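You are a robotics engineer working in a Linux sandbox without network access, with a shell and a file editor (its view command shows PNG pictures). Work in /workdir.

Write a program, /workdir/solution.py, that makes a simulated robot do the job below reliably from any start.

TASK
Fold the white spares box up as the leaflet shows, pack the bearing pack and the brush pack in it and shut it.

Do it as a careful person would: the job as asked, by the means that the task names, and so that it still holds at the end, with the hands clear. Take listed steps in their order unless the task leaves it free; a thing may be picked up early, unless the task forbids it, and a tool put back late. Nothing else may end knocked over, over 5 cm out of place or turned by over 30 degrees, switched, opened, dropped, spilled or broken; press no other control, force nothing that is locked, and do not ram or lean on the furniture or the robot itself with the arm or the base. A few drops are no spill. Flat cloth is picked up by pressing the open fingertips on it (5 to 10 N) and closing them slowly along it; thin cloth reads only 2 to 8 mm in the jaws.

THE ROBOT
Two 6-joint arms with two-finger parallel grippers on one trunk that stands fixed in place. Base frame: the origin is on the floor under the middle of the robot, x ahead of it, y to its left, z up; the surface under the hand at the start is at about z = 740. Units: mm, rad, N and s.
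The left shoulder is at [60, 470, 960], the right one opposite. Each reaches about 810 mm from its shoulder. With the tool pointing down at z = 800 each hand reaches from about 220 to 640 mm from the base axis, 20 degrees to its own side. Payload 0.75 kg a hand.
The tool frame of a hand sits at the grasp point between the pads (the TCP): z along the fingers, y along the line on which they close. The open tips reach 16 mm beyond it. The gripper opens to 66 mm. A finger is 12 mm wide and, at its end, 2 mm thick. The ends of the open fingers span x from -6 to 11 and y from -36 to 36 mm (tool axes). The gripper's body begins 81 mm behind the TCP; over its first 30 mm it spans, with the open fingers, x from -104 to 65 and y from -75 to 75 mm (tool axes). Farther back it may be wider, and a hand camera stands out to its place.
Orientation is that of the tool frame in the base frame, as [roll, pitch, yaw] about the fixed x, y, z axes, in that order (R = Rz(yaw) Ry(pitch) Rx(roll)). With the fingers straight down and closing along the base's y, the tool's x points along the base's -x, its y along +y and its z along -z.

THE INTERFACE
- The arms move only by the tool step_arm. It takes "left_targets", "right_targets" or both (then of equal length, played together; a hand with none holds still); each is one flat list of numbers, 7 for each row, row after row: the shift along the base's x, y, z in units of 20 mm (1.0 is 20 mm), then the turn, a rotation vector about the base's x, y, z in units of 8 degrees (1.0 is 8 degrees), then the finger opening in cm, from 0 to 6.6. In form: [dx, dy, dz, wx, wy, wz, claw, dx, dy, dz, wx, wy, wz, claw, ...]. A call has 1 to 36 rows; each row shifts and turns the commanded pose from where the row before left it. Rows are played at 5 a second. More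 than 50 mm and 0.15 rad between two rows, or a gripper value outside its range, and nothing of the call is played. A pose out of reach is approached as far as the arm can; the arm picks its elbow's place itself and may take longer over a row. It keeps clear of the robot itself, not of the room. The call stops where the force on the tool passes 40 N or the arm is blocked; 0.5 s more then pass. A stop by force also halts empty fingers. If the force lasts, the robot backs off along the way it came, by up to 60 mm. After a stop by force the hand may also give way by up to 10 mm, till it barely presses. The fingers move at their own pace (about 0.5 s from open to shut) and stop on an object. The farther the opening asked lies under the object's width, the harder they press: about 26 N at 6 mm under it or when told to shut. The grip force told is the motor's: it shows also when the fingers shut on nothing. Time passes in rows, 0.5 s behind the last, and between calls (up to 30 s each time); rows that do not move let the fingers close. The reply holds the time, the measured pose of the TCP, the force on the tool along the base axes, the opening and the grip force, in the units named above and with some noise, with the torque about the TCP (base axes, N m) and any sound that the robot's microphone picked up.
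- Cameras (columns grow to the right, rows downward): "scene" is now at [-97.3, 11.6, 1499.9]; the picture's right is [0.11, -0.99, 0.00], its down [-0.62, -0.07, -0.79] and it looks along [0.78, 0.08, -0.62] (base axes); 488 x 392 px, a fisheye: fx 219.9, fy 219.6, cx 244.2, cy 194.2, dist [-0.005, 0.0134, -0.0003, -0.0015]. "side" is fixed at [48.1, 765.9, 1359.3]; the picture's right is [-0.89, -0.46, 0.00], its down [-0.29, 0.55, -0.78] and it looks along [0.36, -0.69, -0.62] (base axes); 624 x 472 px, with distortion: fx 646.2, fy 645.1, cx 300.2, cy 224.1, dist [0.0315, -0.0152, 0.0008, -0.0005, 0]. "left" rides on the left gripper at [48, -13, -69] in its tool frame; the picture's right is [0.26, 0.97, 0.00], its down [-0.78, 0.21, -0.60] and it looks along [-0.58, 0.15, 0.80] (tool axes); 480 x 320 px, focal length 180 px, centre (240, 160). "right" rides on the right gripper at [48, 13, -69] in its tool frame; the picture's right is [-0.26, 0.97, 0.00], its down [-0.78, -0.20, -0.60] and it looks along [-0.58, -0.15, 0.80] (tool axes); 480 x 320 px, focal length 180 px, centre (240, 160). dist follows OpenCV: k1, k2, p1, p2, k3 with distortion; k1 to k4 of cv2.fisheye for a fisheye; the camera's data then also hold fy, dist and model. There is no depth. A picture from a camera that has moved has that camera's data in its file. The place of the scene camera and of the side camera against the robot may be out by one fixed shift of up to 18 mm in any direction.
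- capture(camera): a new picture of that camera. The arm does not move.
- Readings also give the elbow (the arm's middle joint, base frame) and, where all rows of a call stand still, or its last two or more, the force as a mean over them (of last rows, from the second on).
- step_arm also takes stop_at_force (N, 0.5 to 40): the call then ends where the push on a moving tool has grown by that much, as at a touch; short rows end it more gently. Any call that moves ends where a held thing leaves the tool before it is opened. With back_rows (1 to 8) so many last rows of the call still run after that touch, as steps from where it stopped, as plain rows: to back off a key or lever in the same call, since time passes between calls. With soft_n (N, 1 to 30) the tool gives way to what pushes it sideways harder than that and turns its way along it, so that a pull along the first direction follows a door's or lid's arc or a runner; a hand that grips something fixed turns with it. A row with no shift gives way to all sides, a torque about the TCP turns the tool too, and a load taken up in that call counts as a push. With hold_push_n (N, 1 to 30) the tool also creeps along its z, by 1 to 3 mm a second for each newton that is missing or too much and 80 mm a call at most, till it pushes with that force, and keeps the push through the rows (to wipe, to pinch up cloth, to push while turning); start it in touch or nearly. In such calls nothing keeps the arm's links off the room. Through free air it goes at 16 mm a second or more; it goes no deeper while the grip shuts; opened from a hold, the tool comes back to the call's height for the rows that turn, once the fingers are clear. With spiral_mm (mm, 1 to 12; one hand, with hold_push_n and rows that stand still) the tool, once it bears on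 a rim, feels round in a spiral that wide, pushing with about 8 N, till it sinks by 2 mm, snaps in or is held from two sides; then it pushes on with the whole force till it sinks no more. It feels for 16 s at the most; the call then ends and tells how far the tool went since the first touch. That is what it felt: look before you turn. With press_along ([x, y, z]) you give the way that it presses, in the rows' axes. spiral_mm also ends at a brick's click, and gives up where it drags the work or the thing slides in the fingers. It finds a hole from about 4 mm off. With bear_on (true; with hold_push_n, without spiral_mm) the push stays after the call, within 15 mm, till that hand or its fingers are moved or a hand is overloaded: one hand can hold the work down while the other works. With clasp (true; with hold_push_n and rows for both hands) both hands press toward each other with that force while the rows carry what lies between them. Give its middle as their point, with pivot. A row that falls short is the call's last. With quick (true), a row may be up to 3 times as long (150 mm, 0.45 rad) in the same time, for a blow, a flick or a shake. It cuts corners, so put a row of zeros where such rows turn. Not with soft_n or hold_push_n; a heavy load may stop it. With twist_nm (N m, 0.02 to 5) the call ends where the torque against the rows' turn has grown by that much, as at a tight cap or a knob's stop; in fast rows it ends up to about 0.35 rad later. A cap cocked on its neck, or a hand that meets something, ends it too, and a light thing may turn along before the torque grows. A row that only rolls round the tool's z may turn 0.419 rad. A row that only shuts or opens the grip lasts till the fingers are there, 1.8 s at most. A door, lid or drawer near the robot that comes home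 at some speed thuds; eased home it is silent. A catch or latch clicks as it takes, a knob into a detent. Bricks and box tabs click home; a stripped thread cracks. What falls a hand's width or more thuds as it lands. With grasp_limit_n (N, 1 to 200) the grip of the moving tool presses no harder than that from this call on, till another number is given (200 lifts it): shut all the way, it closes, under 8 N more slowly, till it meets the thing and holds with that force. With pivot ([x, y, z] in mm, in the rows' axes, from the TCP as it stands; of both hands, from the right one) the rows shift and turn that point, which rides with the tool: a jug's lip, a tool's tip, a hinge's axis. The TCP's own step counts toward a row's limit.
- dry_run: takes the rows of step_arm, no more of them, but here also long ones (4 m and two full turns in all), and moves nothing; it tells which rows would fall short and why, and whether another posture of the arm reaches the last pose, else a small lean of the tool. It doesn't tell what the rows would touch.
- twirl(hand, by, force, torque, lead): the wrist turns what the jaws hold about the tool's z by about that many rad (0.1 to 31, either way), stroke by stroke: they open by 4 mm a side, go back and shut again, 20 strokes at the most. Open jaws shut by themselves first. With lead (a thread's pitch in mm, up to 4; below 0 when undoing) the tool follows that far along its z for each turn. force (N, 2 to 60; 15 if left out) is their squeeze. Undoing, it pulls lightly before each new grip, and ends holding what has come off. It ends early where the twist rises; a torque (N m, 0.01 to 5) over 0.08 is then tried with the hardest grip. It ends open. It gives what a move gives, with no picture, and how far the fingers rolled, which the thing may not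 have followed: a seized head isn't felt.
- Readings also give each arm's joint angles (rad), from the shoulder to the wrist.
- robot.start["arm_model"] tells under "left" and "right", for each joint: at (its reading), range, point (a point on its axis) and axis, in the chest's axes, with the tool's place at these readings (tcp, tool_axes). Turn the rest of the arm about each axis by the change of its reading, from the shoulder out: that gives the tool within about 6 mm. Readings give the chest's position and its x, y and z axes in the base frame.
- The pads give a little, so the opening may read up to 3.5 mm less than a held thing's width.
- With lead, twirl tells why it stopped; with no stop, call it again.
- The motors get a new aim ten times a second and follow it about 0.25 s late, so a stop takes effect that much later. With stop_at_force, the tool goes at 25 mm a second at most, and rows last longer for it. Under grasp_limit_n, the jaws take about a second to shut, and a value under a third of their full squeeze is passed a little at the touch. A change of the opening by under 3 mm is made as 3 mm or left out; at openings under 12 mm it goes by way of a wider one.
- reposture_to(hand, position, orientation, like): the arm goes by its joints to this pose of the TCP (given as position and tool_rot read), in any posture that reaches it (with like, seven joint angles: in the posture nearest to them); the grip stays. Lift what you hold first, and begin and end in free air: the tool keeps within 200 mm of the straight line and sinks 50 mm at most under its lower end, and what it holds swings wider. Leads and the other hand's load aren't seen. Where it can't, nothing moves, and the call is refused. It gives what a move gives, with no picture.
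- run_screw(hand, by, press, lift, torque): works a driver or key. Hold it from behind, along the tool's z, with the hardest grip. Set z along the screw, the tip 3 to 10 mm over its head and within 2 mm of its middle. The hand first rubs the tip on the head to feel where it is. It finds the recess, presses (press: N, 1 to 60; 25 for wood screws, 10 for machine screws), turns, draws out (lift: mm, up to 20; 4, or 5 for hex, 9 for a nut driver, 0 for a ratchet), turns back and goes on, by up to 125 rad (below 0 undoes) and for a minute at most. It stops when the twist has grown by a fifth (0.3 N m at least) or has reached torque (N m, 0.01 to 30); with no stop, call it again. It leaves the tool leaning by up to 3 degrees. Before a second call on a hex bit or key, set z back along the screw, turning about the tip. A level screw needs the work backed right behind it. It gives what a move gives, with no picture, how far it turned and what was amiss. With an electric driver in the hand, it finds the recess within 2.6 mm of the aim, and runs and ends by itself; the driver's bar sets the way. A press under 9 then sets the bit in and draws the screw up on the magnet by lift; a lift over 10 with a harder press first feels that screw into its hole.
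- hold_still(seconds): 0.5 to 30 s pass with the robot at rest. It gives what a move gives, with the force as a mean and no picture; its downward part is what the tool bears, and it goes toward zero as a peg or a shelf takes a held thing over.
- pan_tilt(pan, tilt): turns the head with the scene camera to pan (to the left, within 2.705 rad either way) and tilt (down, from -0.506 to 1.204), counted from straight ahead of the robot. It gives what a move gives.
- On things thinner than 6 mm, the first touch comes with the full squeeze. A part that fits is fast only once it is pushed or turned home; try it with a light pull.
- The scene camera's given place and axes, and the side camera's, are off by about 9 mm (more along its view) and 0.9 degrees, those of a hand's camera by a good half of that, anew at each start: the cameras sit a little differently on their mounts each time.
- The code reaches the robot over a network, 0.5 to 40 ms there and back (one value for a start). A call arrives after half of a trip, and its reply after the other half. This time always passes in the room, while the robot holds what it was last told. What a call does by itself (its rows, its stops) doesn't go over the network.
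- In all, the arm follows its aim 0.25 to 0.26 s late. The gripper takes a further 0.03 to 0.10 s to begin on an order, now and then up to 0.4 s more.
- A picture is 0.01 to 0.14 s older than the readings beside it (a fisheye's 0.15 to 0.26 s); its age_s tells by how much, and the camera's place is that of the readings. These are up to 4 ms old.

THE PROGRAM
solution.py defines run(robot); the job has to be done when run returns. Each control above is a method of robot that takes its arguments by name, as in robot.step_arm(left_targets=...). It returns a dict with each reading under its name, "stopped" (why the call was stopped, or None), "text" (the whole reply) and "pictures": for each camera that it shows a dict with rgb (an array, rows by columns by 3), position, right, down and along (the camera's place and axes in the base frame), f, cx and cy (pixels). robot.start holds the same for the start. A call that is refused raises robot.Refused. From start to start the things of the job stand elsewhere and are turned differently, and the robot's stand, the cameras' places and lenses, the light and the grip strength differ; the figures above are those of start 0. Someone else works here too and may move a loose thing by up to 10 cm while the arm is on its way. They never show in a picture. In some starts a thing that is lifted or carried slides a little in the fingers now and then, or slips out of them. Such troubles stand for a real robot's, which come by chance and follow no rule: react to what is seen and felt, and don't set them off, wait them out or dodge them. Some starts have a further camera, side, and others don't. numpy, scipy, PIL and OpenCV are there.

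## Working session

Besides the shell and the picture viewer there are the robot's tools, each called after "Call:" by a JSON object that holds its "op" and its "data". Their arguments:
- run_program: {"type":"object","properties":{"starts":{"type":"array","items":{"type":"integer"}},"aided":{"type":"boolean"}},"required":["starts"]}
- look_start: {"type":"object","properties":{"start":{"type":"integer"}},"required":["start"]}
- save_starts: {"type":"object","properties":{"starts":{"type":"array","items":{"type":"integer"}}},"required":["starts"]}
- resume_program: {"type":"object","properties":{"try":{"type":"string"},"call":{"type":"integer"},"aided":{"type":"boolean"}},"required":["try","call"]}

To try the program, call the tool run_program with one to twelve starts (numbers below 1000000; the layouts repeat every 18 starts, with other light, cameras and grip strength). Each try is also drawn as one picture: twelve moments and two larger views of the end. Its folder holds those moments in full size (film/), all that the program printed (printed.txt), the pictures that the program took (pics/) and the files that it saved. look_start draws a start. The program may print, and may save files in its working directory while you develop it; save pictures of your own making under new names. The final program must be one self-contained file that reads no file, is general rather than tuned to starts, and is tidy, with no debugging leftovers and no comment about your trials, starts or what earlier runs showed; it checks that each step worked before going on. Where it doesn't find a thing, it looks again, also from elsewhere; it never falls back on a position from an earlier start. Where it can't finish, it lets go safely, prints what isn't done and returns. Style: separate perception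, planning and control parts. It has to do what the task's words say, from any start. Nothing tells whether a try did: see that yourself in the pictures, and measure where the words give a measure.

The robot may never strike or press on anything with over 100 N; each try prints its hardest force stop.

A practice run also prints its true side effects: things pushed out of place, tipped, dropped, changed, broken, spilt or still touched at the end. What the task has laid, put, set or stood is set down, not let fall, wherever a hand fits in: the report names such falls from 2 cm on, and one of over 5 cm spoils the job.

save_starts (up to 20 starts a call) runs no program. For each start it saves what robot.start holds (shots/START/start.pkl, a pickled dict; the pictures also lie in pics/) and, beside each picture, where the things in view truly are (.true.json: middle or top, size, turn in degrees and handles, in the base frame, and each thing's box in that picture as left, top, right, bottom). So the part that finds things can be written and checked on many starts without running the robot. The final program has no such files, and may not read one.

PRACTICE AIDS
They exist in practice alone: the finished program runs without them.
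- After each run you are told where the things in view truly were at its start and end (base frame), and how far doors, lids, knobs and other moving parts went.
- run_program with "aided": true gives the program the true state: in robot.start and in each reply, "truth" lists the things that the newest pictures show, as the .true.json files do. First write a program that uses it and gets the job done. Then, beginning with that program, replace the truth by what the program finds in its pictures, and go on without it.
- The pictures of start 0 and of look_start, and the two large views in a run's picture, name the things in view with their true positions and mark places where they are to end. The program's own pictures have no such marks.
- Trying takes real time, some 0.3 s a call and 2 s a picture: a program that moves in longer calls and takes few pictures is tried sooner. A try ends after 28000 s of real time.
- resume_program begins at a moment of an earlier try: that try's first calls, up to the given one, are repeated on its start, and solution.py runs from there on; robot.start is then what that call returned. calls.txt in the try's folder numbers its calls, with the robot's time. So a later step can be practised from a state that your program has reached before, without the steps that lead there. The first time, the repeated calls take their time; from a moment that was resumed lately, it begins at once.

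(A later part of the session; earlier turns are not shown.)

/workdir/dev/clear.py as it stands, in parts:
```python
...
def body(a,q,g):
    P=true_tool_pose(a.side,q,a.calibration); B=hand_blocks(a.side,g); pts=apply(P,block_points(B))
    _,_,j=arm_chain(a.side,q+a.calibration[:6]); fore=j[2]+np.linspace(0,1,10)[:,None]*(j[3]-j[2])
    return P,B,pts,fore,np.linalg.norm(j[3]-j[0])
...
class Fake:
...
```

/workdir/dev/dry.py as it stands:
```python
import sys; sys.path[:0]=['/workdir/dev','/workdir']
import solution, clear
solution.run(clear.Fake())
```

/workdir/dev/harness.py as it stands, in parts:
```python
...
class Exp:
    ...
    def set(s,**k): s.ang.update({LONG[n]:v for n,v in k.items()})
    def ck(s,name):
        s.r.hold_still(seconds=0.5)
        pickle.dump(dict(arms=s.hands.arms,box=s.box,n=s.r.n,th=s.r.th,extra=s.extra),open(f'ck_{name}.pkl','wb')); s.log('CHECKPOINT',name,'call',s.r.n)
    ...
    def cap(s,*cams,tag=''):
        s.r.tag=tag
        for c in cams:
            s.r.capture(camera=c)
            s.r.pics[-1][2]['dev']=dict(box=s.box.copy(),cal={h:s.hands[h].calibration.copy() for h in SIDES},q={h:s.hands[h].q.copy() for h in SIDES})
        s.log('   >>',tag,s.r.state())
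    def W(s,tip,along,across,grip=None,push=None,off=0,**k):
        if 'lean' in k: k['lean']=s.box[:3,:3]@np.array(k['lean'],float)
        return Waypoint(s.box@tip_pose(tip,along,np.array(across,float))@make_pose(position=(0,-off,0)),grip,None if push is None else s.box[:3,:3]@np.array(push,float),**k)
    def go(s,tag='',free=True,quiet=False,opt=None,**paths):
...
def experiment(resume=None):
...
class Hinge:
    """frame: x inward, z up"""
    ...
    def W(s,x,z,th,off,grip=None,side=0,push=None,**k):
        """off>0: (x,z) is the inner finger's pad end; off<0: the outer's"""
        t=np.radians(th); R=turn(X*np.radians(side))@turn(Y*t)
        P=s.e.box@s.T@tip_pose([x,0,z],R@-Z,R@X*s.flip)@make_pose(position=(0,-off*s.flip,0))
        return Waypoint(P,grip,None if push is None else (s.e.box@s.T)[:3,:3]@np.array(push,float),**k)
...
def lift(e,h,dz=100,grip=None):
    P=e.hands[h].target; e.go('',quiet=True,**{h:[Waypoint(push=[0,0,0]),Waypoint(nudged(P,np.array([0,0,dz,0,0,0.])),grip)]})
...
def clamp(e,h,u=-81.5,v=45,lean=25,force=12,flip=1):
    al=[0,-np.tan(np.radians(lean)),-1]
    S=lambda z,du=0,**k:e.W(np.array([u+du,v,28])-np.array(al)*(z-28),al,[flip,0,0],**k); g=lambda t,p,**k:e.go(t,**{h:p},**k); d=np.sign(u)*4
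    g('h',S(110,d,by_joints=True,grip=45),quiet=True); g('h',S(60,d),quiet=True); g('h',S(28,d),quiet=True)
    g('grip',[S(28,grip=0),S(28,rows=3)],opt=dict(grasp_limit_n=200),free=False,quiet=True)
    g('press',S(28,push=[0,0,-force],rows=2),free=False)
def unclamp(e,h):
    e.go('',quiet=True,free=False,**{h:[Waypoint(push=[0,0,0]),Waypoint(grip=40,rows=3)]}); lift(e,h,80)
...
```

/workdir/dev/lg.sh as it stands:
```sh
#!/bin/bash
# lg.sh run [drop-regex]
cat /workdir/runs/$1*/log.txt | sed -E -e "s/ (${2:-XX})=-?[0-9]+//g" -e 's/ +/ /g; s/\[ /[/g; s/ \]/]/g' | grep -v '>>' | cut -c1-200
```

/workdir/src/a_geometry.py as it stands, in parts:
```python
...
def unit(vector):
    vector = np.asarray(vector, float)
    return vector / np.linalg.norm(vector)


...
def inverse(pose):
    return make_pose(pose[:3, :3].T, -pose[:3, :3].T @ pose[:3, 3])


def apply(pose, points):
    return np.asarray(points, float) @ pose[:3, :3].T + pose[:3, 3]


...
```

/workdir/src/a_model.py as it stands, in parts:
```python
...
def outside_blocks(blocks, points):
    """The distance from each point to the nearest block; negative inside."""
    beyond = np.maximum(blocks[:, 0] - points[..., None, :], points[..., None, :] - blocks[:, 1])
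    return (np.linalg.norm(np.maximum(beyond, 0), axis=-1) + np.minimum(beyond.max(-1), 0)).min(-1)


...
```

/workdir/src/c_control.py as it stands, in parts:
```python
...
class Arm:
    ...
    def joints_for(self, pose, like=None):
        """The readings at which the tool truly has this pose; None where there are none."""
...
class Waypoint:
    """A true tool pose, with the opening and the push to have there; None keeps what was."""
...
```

```bash
cd /workdir && dev/lg.sh 026 'LB|RB|RW'
```

```text
#223 a: r tip[1.1 -71. 52.] lag[1.1 0.5 3.] F[-4.4 -3.8 4.5] w58.2/1N | LF=90 I=89 L=90 T=12 F=87 RF=90 R=80
#224 f: r tip[1. -70. 41.] lag[1. 6.2 7.3] F[-2.1 2.5 14.5] w47.3/4N | LF=90 I=113 L=90 T=10 F=90 RF=90 R=82
#225 g: r tip[-0.8 -71.2 31.9] lag[-0.8 4.7 1.8] F[-1.7 -0.3 9.7] w38.9/2N | LF=90 I=113 L=90 T=28 F=89 RF=90 R=84
#226 h: r tip[-2.5 -70.6 29.7] lag[-2.5 3.2 5.3] F[-5.3 -4.3 12.8] w27.4/16N | LF=90 I=116 L=90 T=31 F=90 RF=90 R=85
#227 i: r tip[-1.8 -74.1 29.7] lag[-1.8 2.9 1.2] F[3.3 7.1 -2.8] w18.5/5N | LF=90 I=120 L=90 T=40 F=90 RF=90 R=87
#228 k: r tip[-0.4 -78.3 29.8] lag[-0.4 -0.3 -0.7] F[4.6 6.3 -4.3] w8.7/22N | LF=90 I=123 L=90 T=54 F=91 RF=90 R=87
#229 CHECKPOINT pinched call 229
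#230 wait: r tip[-0.6 -78.6 30.2] lag[-0.6 -0.6 -0.3] F[2.8 5.2 -6.4] w8.1/20N | LF=90 I=120 L=90 T=59 F=90 RF=90 R=88
#231 drag10: r tip[-0.8 -78.7 30.1] lag[-0.8 -0.7 -0.4] F[2.9 6.1 1.6] w8.1/20N | LF=90 I=120 L=90 T=59 F=90 RF=90 R=88
#232 drag18: r tip[-0.7 -79. 29.5] lag[-0.7 -1. -1.] F[2.4 5.5 8.] w8.1/20N | LF=90 I=120 L=90 T=60 F=90 RF=90 R=88
#233 drag26: r tip[-0.7 -79.1 29.5] lag[-0.7 -1.1 -1.] F[4.8 8. 18.2] w8.1/21N | LF=90 I=119 L=90 T=60 F=90 RF=90 R=88
#234 drag32: r tip[-0.6 -79.2 29.4] lag[-0.6 -1.2 -1.1] F[2.5 4.8 22.9] w8.1/20N | LF=90 I=119 L=90 T=61 F=90 RF=90 R=88
#235 un: r tip[-1.4 -79. 30.7] lag[-1.4 -1. 0.2] F[-1.8 -0.5 -4.] w8.1/20N | LF=90 I=119 L=90 T=60 F=90 B=1 RF=90 R=88
#238 rel: r tip[-0.7 -78.7 27.1] lag[-0.7 -0.7 0.6] F[-5.3 -4.6 2.5] w40.3/1N | LF=90 I=106 L=89 T=47 F=88 RF=89 R=88
#243 CHECKPOINT rolled call 243
```

```bash
cd /workdir && cat > solution.py <<'EOF'
import sys; sys.path.insert(0,'/workdir/dev')
from harness import *
@experiment(('026','pinched'))
def run(e):
    e.set(T=55,I=123,F=90)
    G=lambda t,p,free=False,**k:e.go(t,free=free,right=p,**k); L=lambda t,p,free=False,**k:e.go(t,free=free,left=p,**k)
    unclamp(e,'left')
    al=unit([0.45,-0.45,-1]); p=np.array([-62,-77,63.]); W=lambda s,**k:e.W(p-al*s,al,[0,1,0],**k)
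    L('h',W(60,grip=0,by_joints=True),True); L('h',W(20),True); L('h',W(8),True)
    for f in (6,12,18,25): L(f'press{f}',[W(0,push=[0,0,-f],rows=3),Waypoint(rows=4)])
    G('loosen',Waypoint(grip=9,rows=6)); G('tighten',Waypoint(grip=0,rows=6)); e.cap('side','left',tag='k')
    G('rel',Waypoint(grip=30,rows=5)); L('un',W(60,push=[0,0,0]),True)
    lift(e,'right',90); e.cap('side','left','right',tag='end'); e.ck('rolled')
EOF
python3 dev/dry.py
```

```text
   CLEAR h hands=-3
   CLEAR h hands=-4
   CLEAR h hands=-9
   CLEAR press6 hands=-12
   CLEAR press12 hands=-12
   CLEAR press18 hands=-12
   CLEAR press25 hands=-12
   CLEAR loosen hands=-12
   CLEAR tighten hands=-12
   CLEAR rel hands=-12
   CLEAR un hands=-0
   CLEAR  hands=11
```

```bash
cd /workdir && cat > tmp/t2.py <<'EOF'
import sys; sys.path.insert(0,'/workdir/dev')
from harness import *
e=Exp(Fake(),('026','pinched')); e.set(T=55,I=123,F=90)
a=e.hands['left']
for u in (-70,-62,-50):
  for ax in (0,0.4,0.8):
    for ay in (-0.9,-0.5,0,0.4):
      for ac in ([1,0,0],[-1,0,0],[0,1,0],[0,-1,0]):
        al=unit([ax,ay,-1]); w=e.W(np.array([u,-77,63.]),al,ac); q=a.joints_for(w.pose)
        if q is None: continue
        S=body(a,q,0); O=body(e.hands['right'],e.hands['right'].goal,9)
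        d=min(outside_blocks(O[1],apply(inverse(O[0]),S[2])).min(),outside_blocks(S[1],apply(inverse(S[0]),O[2])).min())
        if d>8 and S[4]<595: print(u,ax,ay,ac,round(d),round(S[4]),q.round(1))
EOF
python3 tmp/t2.py
```

```text
-70 0.8 -0.9 [0, 1, 0] 11 424 [-1.1  0.6  1.8  1.9  0.3 -2.9]
-70 0.8 -0.9 [0, -1, 0] 11 424 [-1.1  0.6  1.8  1.9  0.3  0.3]
-70 0.8 -0.5 [1, 0, 0] 9 461 [-1.2  0.7  1.6  1.   0.5 -0.7]
-70 0.8 -0.5 [-1, 0, 0] 9 461 [-1.2  0.7  1.6  1.   0.5  2.4]
-70 0.8 -0.5 [0, 1, 0] 10 461 [-1.2  0.7  1.6  1.   0.5 -2. ]
-70 0.8 -0.5 [0, -1, 0] 10 461 [-1.2  0.7  1.6  1.   0.5  1.1]
-70 0.8 0 [1, 0, 0] 14 533 [-1.3  0.9  1.2  0.7  1.  -0.1]
-70 0.8 0 [-1, 0, 0] 14 533 [-1.3  0.9  1.2  0.7  1.   3. ]
-70 0.8 0 [0, 1, 0] 15 533 [-1.3  0.9  1.2  0.7  1.  -1.7]
-70 0.8 0 [0, -1, 0] 15 533 [-1.3  0.9  1.2  0.7  1.   1.5]
```

```bash
cd /workdir && sed -i 's/al=unit(\[0.45,-0.45,-1\]); p=np.array(\[-62,-77,63.\])/al=unit([0.8,0,-1]); p=np.array([-70,-77,63.])/' solution.py && python3 dev/dry.py
```

```text
   CLEAR h hands=-4
   CLEAR h hands=13
   CLEAR h hands=13
   CLEAR press6 hands=13
   CLEAR press12 hands=13
   CLEAR press18 hands=13
   CLEAR press25 hands=13
   CLEAR loosen hands=13
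   CLEAR tighten hands=13
   CLEAR rel hands=13
   CLEAR un hands=13
```

```bash
cd /workdir && sed -i "s/    L('h',W(60,grip=0,by_joints=True),True)/    L('h',e.W([-130,60,130],al,[0,1,0],0,by_joints=True),True); L('h',W(60),True)/" solution.py && python3 dev/dry.py | sort | uniq | head -3
```

```text
   CLEAR h hands=13
   CLEAR loosen hands=13
   CLEAR press12 hands=13
```

Call:
{"op": "resume_program", "data": {"try": "runs/026_start7", "call": 229, "aided": true}}

```text
start 7: the program ran to its end; ended at 514 s after 21 calls; force stops 0; side effects: none; picture: runs/027_start7/film.png
truly, at the start (base frame, mm): white spares box middle [476.0, 82.0, 741.0], turned 12.0 degrees; bearing pack middle [326.0, -228.0, 748.0], turned 3.0 degrees; white spares box inside top [475.0, 83.0, 743.0], turned 12.0 degrees; brush pack middle [459.0, -205.0, 748.0], turned 6.0 degrees; white spares box left front ear middle [392.0, -46.0, 741.0], turned to -0.0 degrees (shut 90.0, open 0.0); white spares box left back ear middle [346.0, 164.0, 741.0], turned to 0.0 degrees (shut 90.0, open 0.0); white spares box inner wall middle [512.0, -85.0, 741.0], turned to -0.0 degrees (shut 90.0, open 0.0); white spares box left side middle [369.0, 59.0, 741.0], turned to -0.0 degrees (shut 90.0, open 0.0); white spares box wall top middle [506.0, -55.0, 741.0], turned to -0.0 degrees (shut 90.0, open 0.0); white spares box front wall middle [499.0, -25.0, 741.0], turned to -0.0 degrees (shut 90.0, open 0.0); white spares box left lid wing middle [334.0, 273.0, 741.0], turned to 0.0 degrees (shut 90.0, open 0.0); white spares box back wall middle [453.0, 189.0, 741.0], turned to -0.0 degrees (shut 90.0, open 0.0); white spares box lid middle [430.0, 290.0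, 741.0], turned to 0.0 degrees (shut 90.0, open 0.0); white spares box right front ear middle [605.0, 0.0, 741.0], turned to -0.0 degrees (shut 90.0, open 0.0); white spares box right back ear middle [559.0, 210.0, 741.0], turned to 0.0 degrees (shut 90.0, open 0.0); white spares box right side middle [582.0, 105.0, 741.0], turned to -0.0 degrees (shut 90.0, open 0.0)
truly, at the end (base frame, mm): white spares box middle [412.0, 42.0, 742.0], turned -3.0 degrees; bearing pack middle [311.0, -375.0, 748.0], turned 0.0 degrees; white spares box inside top [412.0, 43.0, 743.0], turned -3.0 degrees; brush pack middle [452.0, -373.0, 748.0], turned 0.0 degrees; white spares box inner wall middle [407.0, -49.0, 802.0], turned to 70.9 degrees (shut 90.0, open 0.0); white spares box wall top middle [406.0, -74.0, 788.0], turned to 33.9 degrees (shut 90.0, open 0.0); white spares box left front ear middle [350.0, -34.0, 774.0], turned to 87.7 degrees (shut 90.0, open 0.0); white spares box front wall middle [407.0, -57.0, 763.0], turned to 52.0 degrees (shut 90.0, open 0.0); white spares box right front ear middle [465.0, -41.0, 774.0], turned to 87.6 degrees (shut 90.0, open 0.0); white spares box left side middle [325.0, 46.0, 769.0], turned to 79.4 degrees (shut 90.0, open 0.0); white spares box right side middle [498.0, 37.0, 769.0], turned to 79.9 degrees (shut 90.0, open 0.0); white spares box left back ear middle [358.0, 127.0, 774.0], turned to 82.2 degrees (shut 90.0, open 0.0); white spares box right back ear middle [473.0, 117.0, 774.0], turned to 88.9 degrees (shut 90.0, open 0.0); white spares box back wall middle [417.0, 151.0, 742.0], turned to -0.0 degrees (shut 90.0, open 0.0); white spares box left lid wing middle [325.0, 263.0, 742.0], turned to 0.5 degrees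 (shut 90.0, open 0.0); white spares box lid middle [423.0, 255.0, 741.0], turned to 0.0 degrees (shut 90.0, open 0.0)
truly, parts that move: white spares box left front ear turns from 90 (shut) to 0 (open) degrees: -0 at the start, -0 to 90 on the way, 87.7 at the end; white spares box left back ear turns from 90 (shut) to 0 (open) degrees: 0 at the start, 0 to 84.2 on the way, 82.2 at the end; white spares box inner wall turns from 90 (shut) to 0 (open) degrees: -0 at the start, -0 to 123.2 on the way, 70.9 at the end; white spares box left side turns from 90 (shut) to 0 (open) degrees: -0 at the start, -0 to 90.1 on the way, 79.4 at the end; white spares box wall top turns from 90 (shut) to 0 (open) degrees: -0 at the start, -0 to 61 on the way, 33.9 at the end; white spares box front wall turns from 90 (shut) to 0 (open) degrees: -0 at the start, -0 to 90.6 on the way, 52 at the end; white spares box left lid wing turns from 90 (shut) to 0 (open) degrees: 0 at the start, 0 to 0.5 on the way, 0.5 at the end; white spares box back wall turns from 90 (shut) to 0 (open) degrees: -0 at the start, -0.9 to 0.3 on the way, -0 at the end
```

```bash
cd /workdir && dev/lg.sh 027 'LB|RB|RW'
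```

```text
#232 h: l tip[-131.5 59.1 129.4] lag[-1.5 -0.9 -0.6] F[1.5 -4.9 -1.8] w0.0/24N | LF=90 I=120 L=90 T=59 F=90 B=-1 RF=90 R=88
#233 h: l tip[-106.8 -75.6 109.7] lag[0.7 1.4 -0.2] F[-1.8 6.8 0.6] w0.0/25N | LF=90 I=120 L=90 T=59 F=90 B=-1 RF=90 R=88
#233 CLEAR h hands=13
#234 h: l tip[-81.9 -79.1 80.4] lag[0.6 -2.1 1.8] F[-1.8 6.5 1.6] w0.0/25N | LF=90 I=120 L=90 T=59 F=90 B=-1 RF=90 R=88
#234 CLEAR h hands=13
#235 h: l tip[-75. -79.8 73.1] lag[-0. -2.8 3.9] F[-0.4 2.4 1.4] w0.0/25N | LF=90 I=120 L=90 T=59 F=90 B=-1 RF=90 R=88
#235 CLEAR press6 hands=13
#236 press6: l tip[-74.1 -80.1 65.8] lag[-4.1 -3.1 2.8] F[-5.4 6.2 10.7] w0.0/25N | LF=90 I=120 L=90 T=60 F=90 RF=90 R=88
#236 CLEAR press12 hands=13
#237 press12: l tip[-74.4 -81.4 64.7] lag[-4.4 -4.4 1.7] F[-4.1 0.1 17.3] w0.0/25N | LF=90 I=120 L=90 T=60 F=90 RF=90 R=88
#237 CLEAR press18 hands=13
#238 press18: l tip[-74.6 -81.7 64.3] lag[-4.6 -4.7 1.3] F[-3.4 -1.6 24.5] w0.0/25N | LF=90 I=120 L=90 T=60 F=90 RF=90 R=88
#238 CLEAR press25 hands=13
#239 press25: l tip[-74.5 -81.9 63.8] lag[-4.5 -4.9 0.8] F[-3.2 -1.9 33.3] w0.0/25N | LF=90 I=120 L=90 T=60 F=90 RF=90 R=88
#239 CLEAR loosen hands=13
#240 loosen: r tip[1.3 -80.3 33.8] lag[1.3 -2.3 3.3] F[3.2 2.7 -1.9] w8.4/14N | LF=90 I=118 L=88 T=61 F=90 RF=90 R=88
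#240 CLEAR tighten hands=13
#241 tighten: r tip[1.4 -80.2 33.9] lag[1.4 -2.2 3.4] F[1.5 1.3 0.] w8.1/25N | LF=90 I=119 L=88 T=61 F=90 RF=90 R=88
#243 CLEAR rel hands=13
#244 rel: r tip[1.5 -79. 34.3] lag[1.5 -1. 3.8] F[3.9 5.4 -2.1] w30.2/0N | LF=90 I=98 L=88 T=58 F=90 RF=90 R=88
#244 CLEAR un hands=13
#245 un: l tip[-109.5 -73.1 105.5] lag[-2. 3.9 -4.4] F[1.3 -4.5 -1.6] w0.0/25N | LF=89 I=98 L=86 T=50 F=88 RF=89 R=86
#250 CHECKPOINT rolled call 250
```

```bash
cd /workdir && cat > solution.py <<'EOF'
import sys; sys.path.insert(0,'/workdir/dev')
from harness import *
@experiment(('026','pinched'))
def run(e):
    e.set(T=55,I=123,F=90)
    O=Hinge(e,'O',0,1); G=lambda t,p,free=False,**k:e.go(t,free=free,right=p,**k); L=lambda t,p,free=False,**k:e.go(t,free=free,left=p,**k)
    Q=lambda w,z,g=None,**k:O.W(-82.5,z,0,-w/2,w if g is None else g,**k)
    for w,z in ((14,30),(14,30),(20,30),(20,20),(16,10),(16,10),(16,10)):
        G('open',Q(w,z,rows=3)); G('shut',[Q(9,z,0,rows=3),Waypoint(rows=6)])
    e.ck('pinched')
    unclamp(e,'left'); clamp(e,'left',u=81.5,v=55,force=3)
    for w,z in ((14,10),(14,10),(20,10)):
        G('open',Q(w,z,rows=3)); G('shut',[Q(9,z,0,rows=3),Waypoint(rows=6)])
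    e.ck('far')
    G('rel',Q(30,12,rows=5))
    lift(e,'right',90); e.cap('side','left','right',tag='end'); e.ck('rolled')
EOF
python3 dev/dry.py | sort | uniq
```

```text
(no output)
```

Call:
{"op": "resume_program", "data": {"try": "runs/026_start7", "call": 229, "aided": true}}

```text
start 7: the program ran to its end; ended at 538 s after 35 calls; force stops 0; side effects: spares box right side is still touched; spares box right back ear is still touched; picture: runs/028_start7/film.png
truly, at the start (base frame, mm): white spares box middle [476.0, 82.0, 741.0], turned 12.0 degrees; bearing pack middle [326.0, -228.0, 748.0], turned 3.0 degrees; white spares box inside top [475.0, 83.0, 743.0], turned 12.0 degrees; brush pack middle [459.0, -205.0, 748.0], turned 6.0 degrees; white spares box left front ear middle [392.0, -46.0, 741.0], turned to -0.0 degrees (shut 90.0, open 0.0); white spares box left back ear middle [346.0, 164.0, 741.0], turned to 0.0 degrees (shut 90.0, open 0.0); white spares box inner wall middle [512.0, -85.0, 741.0], turned to -0.0 degrees (shut 90.0, open 0.0); white spares box left side middle [369.0, 59.0, 741.0], turned to -0.0 degrees (shut 90.0, open 0.0); white spares box wall top middle [506.0, -55.0, 741.0], turned to -0.0 degrees (shut 90.0, open 0.0); white spares box front wall middle [499.0, -25.0, 741.0], turned to -0.0 degrees (shut 90.0, open 0.0); white spares box left lid wing middle [334.0, 273.0, 741.0], turned to 0.0 degrees (shut 90.0, open 0.0); white spares box back wall middle [453.0, 189.0, 741.0], turned to -0.0 degrees (shut 90.0, open 0.0); white spares box lid middle [430.0, 290.0, 741.0], turned to 0.0 degrees (shut 90.0, open 0.0); white spares box right front ear middle [605.0, 0.0, 741.0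], turned to -0.0 degrees (shut 90.0, open 0.0); white spares box right back ear middle [559.0, 210.0, 741.0], turned to 0.0 degrees (shut 90.0, open 0.0); white spares box right side middle [582.0, 105.0, 741.0], turned to -0.0 degrees (shut 90.0, open 0.0)
truly, at the end (base frame, mm): white spares box middle [405.0, 31.0, 745.0], turned 0.0 degrees; bearing pack middle [311.0, -375.0, 748.0], turned 0.0 degrees; white spares box inside top [405.0, 33.0, 746.0], turned 0.0 degrees; brush pack middle [452.0, -373.0, 748.0], turned 0.0 degrees; white spares box right back ear middle [458.0, 120.0, 769.0], turned to 72.3 degrees (shut 90.0, open 0.0); white spares box inner wall middle [405.0, -57.0, 809.0], turned to 73.0 degrees (shut 90.0, open 0.0); white spares box right side middle [486.0, 33.0, 772.0], turned to 89.3 degrees (shut 90.0, open 0.0); white spares box wall top middle [405.0, -82.0, 796.0], turned to 32.0 degrees (shut 90.0, open 0.0); white spares box front wall middle [405.0, -66.0, 770.0], turned to 52.2 degrees (shut 90.0, open 0.0); white spares box left front ear middle [347.0, -47.0, 780.0], turned to 87.5 degrees (shut 90.0, open 0.0); white spares box right front ear middle [458.0, -46.0, 776.0], turned to 89.3 degrees (shut 90.0, open 0.0); white spares box back wall middle [404.0, 141.0, 742.0], turned to 2.3 degrees (shut 90.0, open 0.0); white spares box left side middle [318.0, 32.0, 772.0], turned to 79.4 degrees (shut 90.0, open 0.0); white spares box left back ear middle [346.0, 113.0, 774.0], turned to 84.1 degrees (shut 90.0, open 0.0); white spares box right lid wing middle [501.0, 248.0, 742.0], turned to 1.4 degrees (shut 90.0, open 0.0); white spares box lid middle [403.0, 245.0, 742.0], turned to -0.1 degrees (shut 90.0, open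 0.0)
truly, parts that move: white spares box left front ear turns from 90 (shut) to 0 (open) degrees: -0 at the start, -0 to 87.5 on the way, 87.5 at the end; white spares box left back ear turns from 90 (shut) to 0 (open) degrees: 0 at the start, 0 to 84.2 on the way, 84.1 at the end; white spares box inner wall turns from 90 (shut) to 0 (open) degrees: -0 at the start, -0 to 122.6 on the way, 73 at the end; white spares box left side turns from 90 (shut) to 0 (open) degrees: -0 at the start, -0 to 90.1 on the way, 79.4 at the end; white spares box wall top turns from 90 (shut) to 0 (open) degrees: -0 at the start, -0 to 59.9 on the way, 32 at the end; white spares box front wall turns from 90 (shut) to 0 (open) degrees: -0 at the start, -0 to 90.5 on the way, 52.2 at the end; white spares box left lid wing turns from 90 (shut) to 0 (open) degrees: 0 at the start, 0 to 0.2 on the way, 0.2 at the end; white spares box back wall turns from 90 (shut) to 0 (open) degrees: -0 at the start, -0.7 to 2.4 on the way, 2.3 at the end
```

```bash
cd /workdir && dev/lg.sh 028 'LB|RB|RW|LF|RF' | sed -E 's/tip\[[^]]*\] //'
```

```text
#230 open: r lag[0.1 -0.8 1.9] F[-7.2 -8.9 2.6] w12.9/4N | I=122 L=90 T=48 F=90 R=88
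#231 shut: r lag[0.3 0.1 1.7] F[4.4 6.6 -4.1] w7.8/32N | I=122 L=90 T=58 F=90 R=88
#232 open: r lag[1. -0.4 3.7] F[-2.4 -2.2 3.7] w12.3/6N | I=123 L=90 T=47 F=90 R=87
#233 shut: r lag[1.2 0.4 3.6] F[3.9 6.4 -2.3] w7.8/32N | I=122 L=90 T=57 F=90 R=88
#234 open: r lag[1.4 1. 4.7] F[-2.5 -3.8 3.8] w20.2/5N | I=113 L=90 T=42 F=90 R=86
#235 shut: r lag[1.4 1. 4.6] F[6.2 8.3 -1.7] w8.1/26N | I=122 L=90 T=57 F=90 R=88
#236 open: r lag[3.5 0.3 5.6] F[-5.4 -8.8 6.1] w18.2/4N | I=118 L=90 T=45 F=90 R=87
#237 shut: r lag[2.2 0.5 4.2] F[6. 9.2 -3.3] w7.8/32N | I=122 L=90 T=58 F=90 R=88
#238 open: r lag[3.6 0.4 5.1] F[-2. -4.2 6.1] w14.8/4N | I=122 L=90 T=50 F=90 R=88
#239 shut: r lag[2.9 0.4 4.8] F[2.8 6.1 -3.] w8.1/32N | I=121 L=90 T=58 F=90 R=88
#240 open: r lag[1.6 0.2 4.1] F[-2.2 -3.5 2.3] w15.7/2N | I=120 L=90 T=51 F=90 R=88
#241 shut: r lag[1.9 0.8 3.9] F[6. 9.1 -3.6] w8.1/30N | I=121 L=90 T=58 F=90 R=88
#242 open: r lag[1.4 0.5 4.8] F[-4.2 -4.6 2.8] w16.2/2N | I=119 L=90 T=52 F=90 R=88
#243 shut: r lag[1.9 1.2 4.1] F[5.6 8.4 -2.5] w8.1/31N | I=121 L=90 T=58 F=90 R=88
#244 CHECKPOINT pinched call 244
#251 press: l lag[0.4 -0.7 1.2] F[7.4 -4.1 0.7] w2.0/33N | I=120 L=90 T=60 F=90 R=88
#252 open: r lag[2. -0.4 3.9] F[-4.4 -7.3 3.3] w12.0/5N | I=122 L=88 T=53 F=90 R=89
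#253 shut: r lag[1.7 0.9 3.2] F[4.3 8.6 -1.9] w8.1/24N | I=121 L=88 T=59 F=90 R=89
#254 open: r lag[2. -0.1 4.] F[-6.5 -7.9 3.8] w12.9/3N | I=119 L=88 T=56 F=90 R=89
#255 shut: r lag[1.1 0.9 3.5] F[4.8 8.5 -1.6] w8.4/20N | I=120 L=88 T=59 F=90 R=90
#256 open: r lag[1. 0.2 3.4] F[-6.3 -9.8 2.8] w17.9/2N | I=117 L=88 T=52 F=90 R=90
#257 shut: r lag[0.3 1.7 3.] F[5.2 8.6 -2.3] w8.4/21N | I=121 L=88 T=59 F=90 R=90
#258 CHECKPOINT far call 258
#259 rel: r lag[0.8 -0.2 2.9] F[-5.2 -6.7 1.9] w30.0/0N | I=107 L=88 T=49 F=89 R=89
#264 CHECKPOINT rolled call 264
```

```bash
cd /workdir && cat > solution.py <<'EOF'
import sys; sys.path.insert(0,'/workdir/dev')
from harness import *
@experiment(('026','pinched'))
def run(e):
    e.set(T=55,I=123,F=90)
    G=lambda t,p,free=False,**k:e.go(t,free=free,right=p,**k); L=lambda t,p,free=False,**k:e.go(t,free=free,left=p,**k)
    Q=lambda u,w,z,g=None,**k:Hinge(e,'O',-u,1).W(-82.5,z,0,-w/2,w if g is None else g,**k)
    G('open',Q(0,22,26,rows=3)); G('shift',Q(42,22,20,speed=8)); G('shut',[Q(42,9,20,0,rows=3),Waypoint(rows=6)],opt=dict(grasp_limit_n=8))
    unclamp(e,'left')
    al=unit([0.4,0,-1]); p=np.array([-55,-76,62.]); W=lambda s,**k:e.W(p-al*s,al,[1,0,0],**k)
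    L('h',e.W([-110,60,130],al,[1,0,0],0,by_joints=True),True); L('h',W(60),True); L('h',W(20),True); L('h',W(8),True); e.ck('top')
    for f in (6,12,18,25): L(f'press{f}',[W(-f/6,push=[0,0,-f],rows=3),Waypoint(rows=4)])
    G('tighten',Waypoint(grip=0,rows=6),opt=dict(grasp_limit_n=200)); e.cap('side','left',tag='k')
    G('rel',Waypoint(grip=30,rows=5)); L('un',W(60,push=[0,0,0]),True)
    lift(e,'right',90); e.cap('side','left','right',tag='end'); e.ck('rolled')
EOF
python3 dev/dry.py | sort | uniq
```

```text
   CLEAR  hands=11
   CLEAR h hands=11
   CLEAR h hands=18
   CLEAR un hands=11
```

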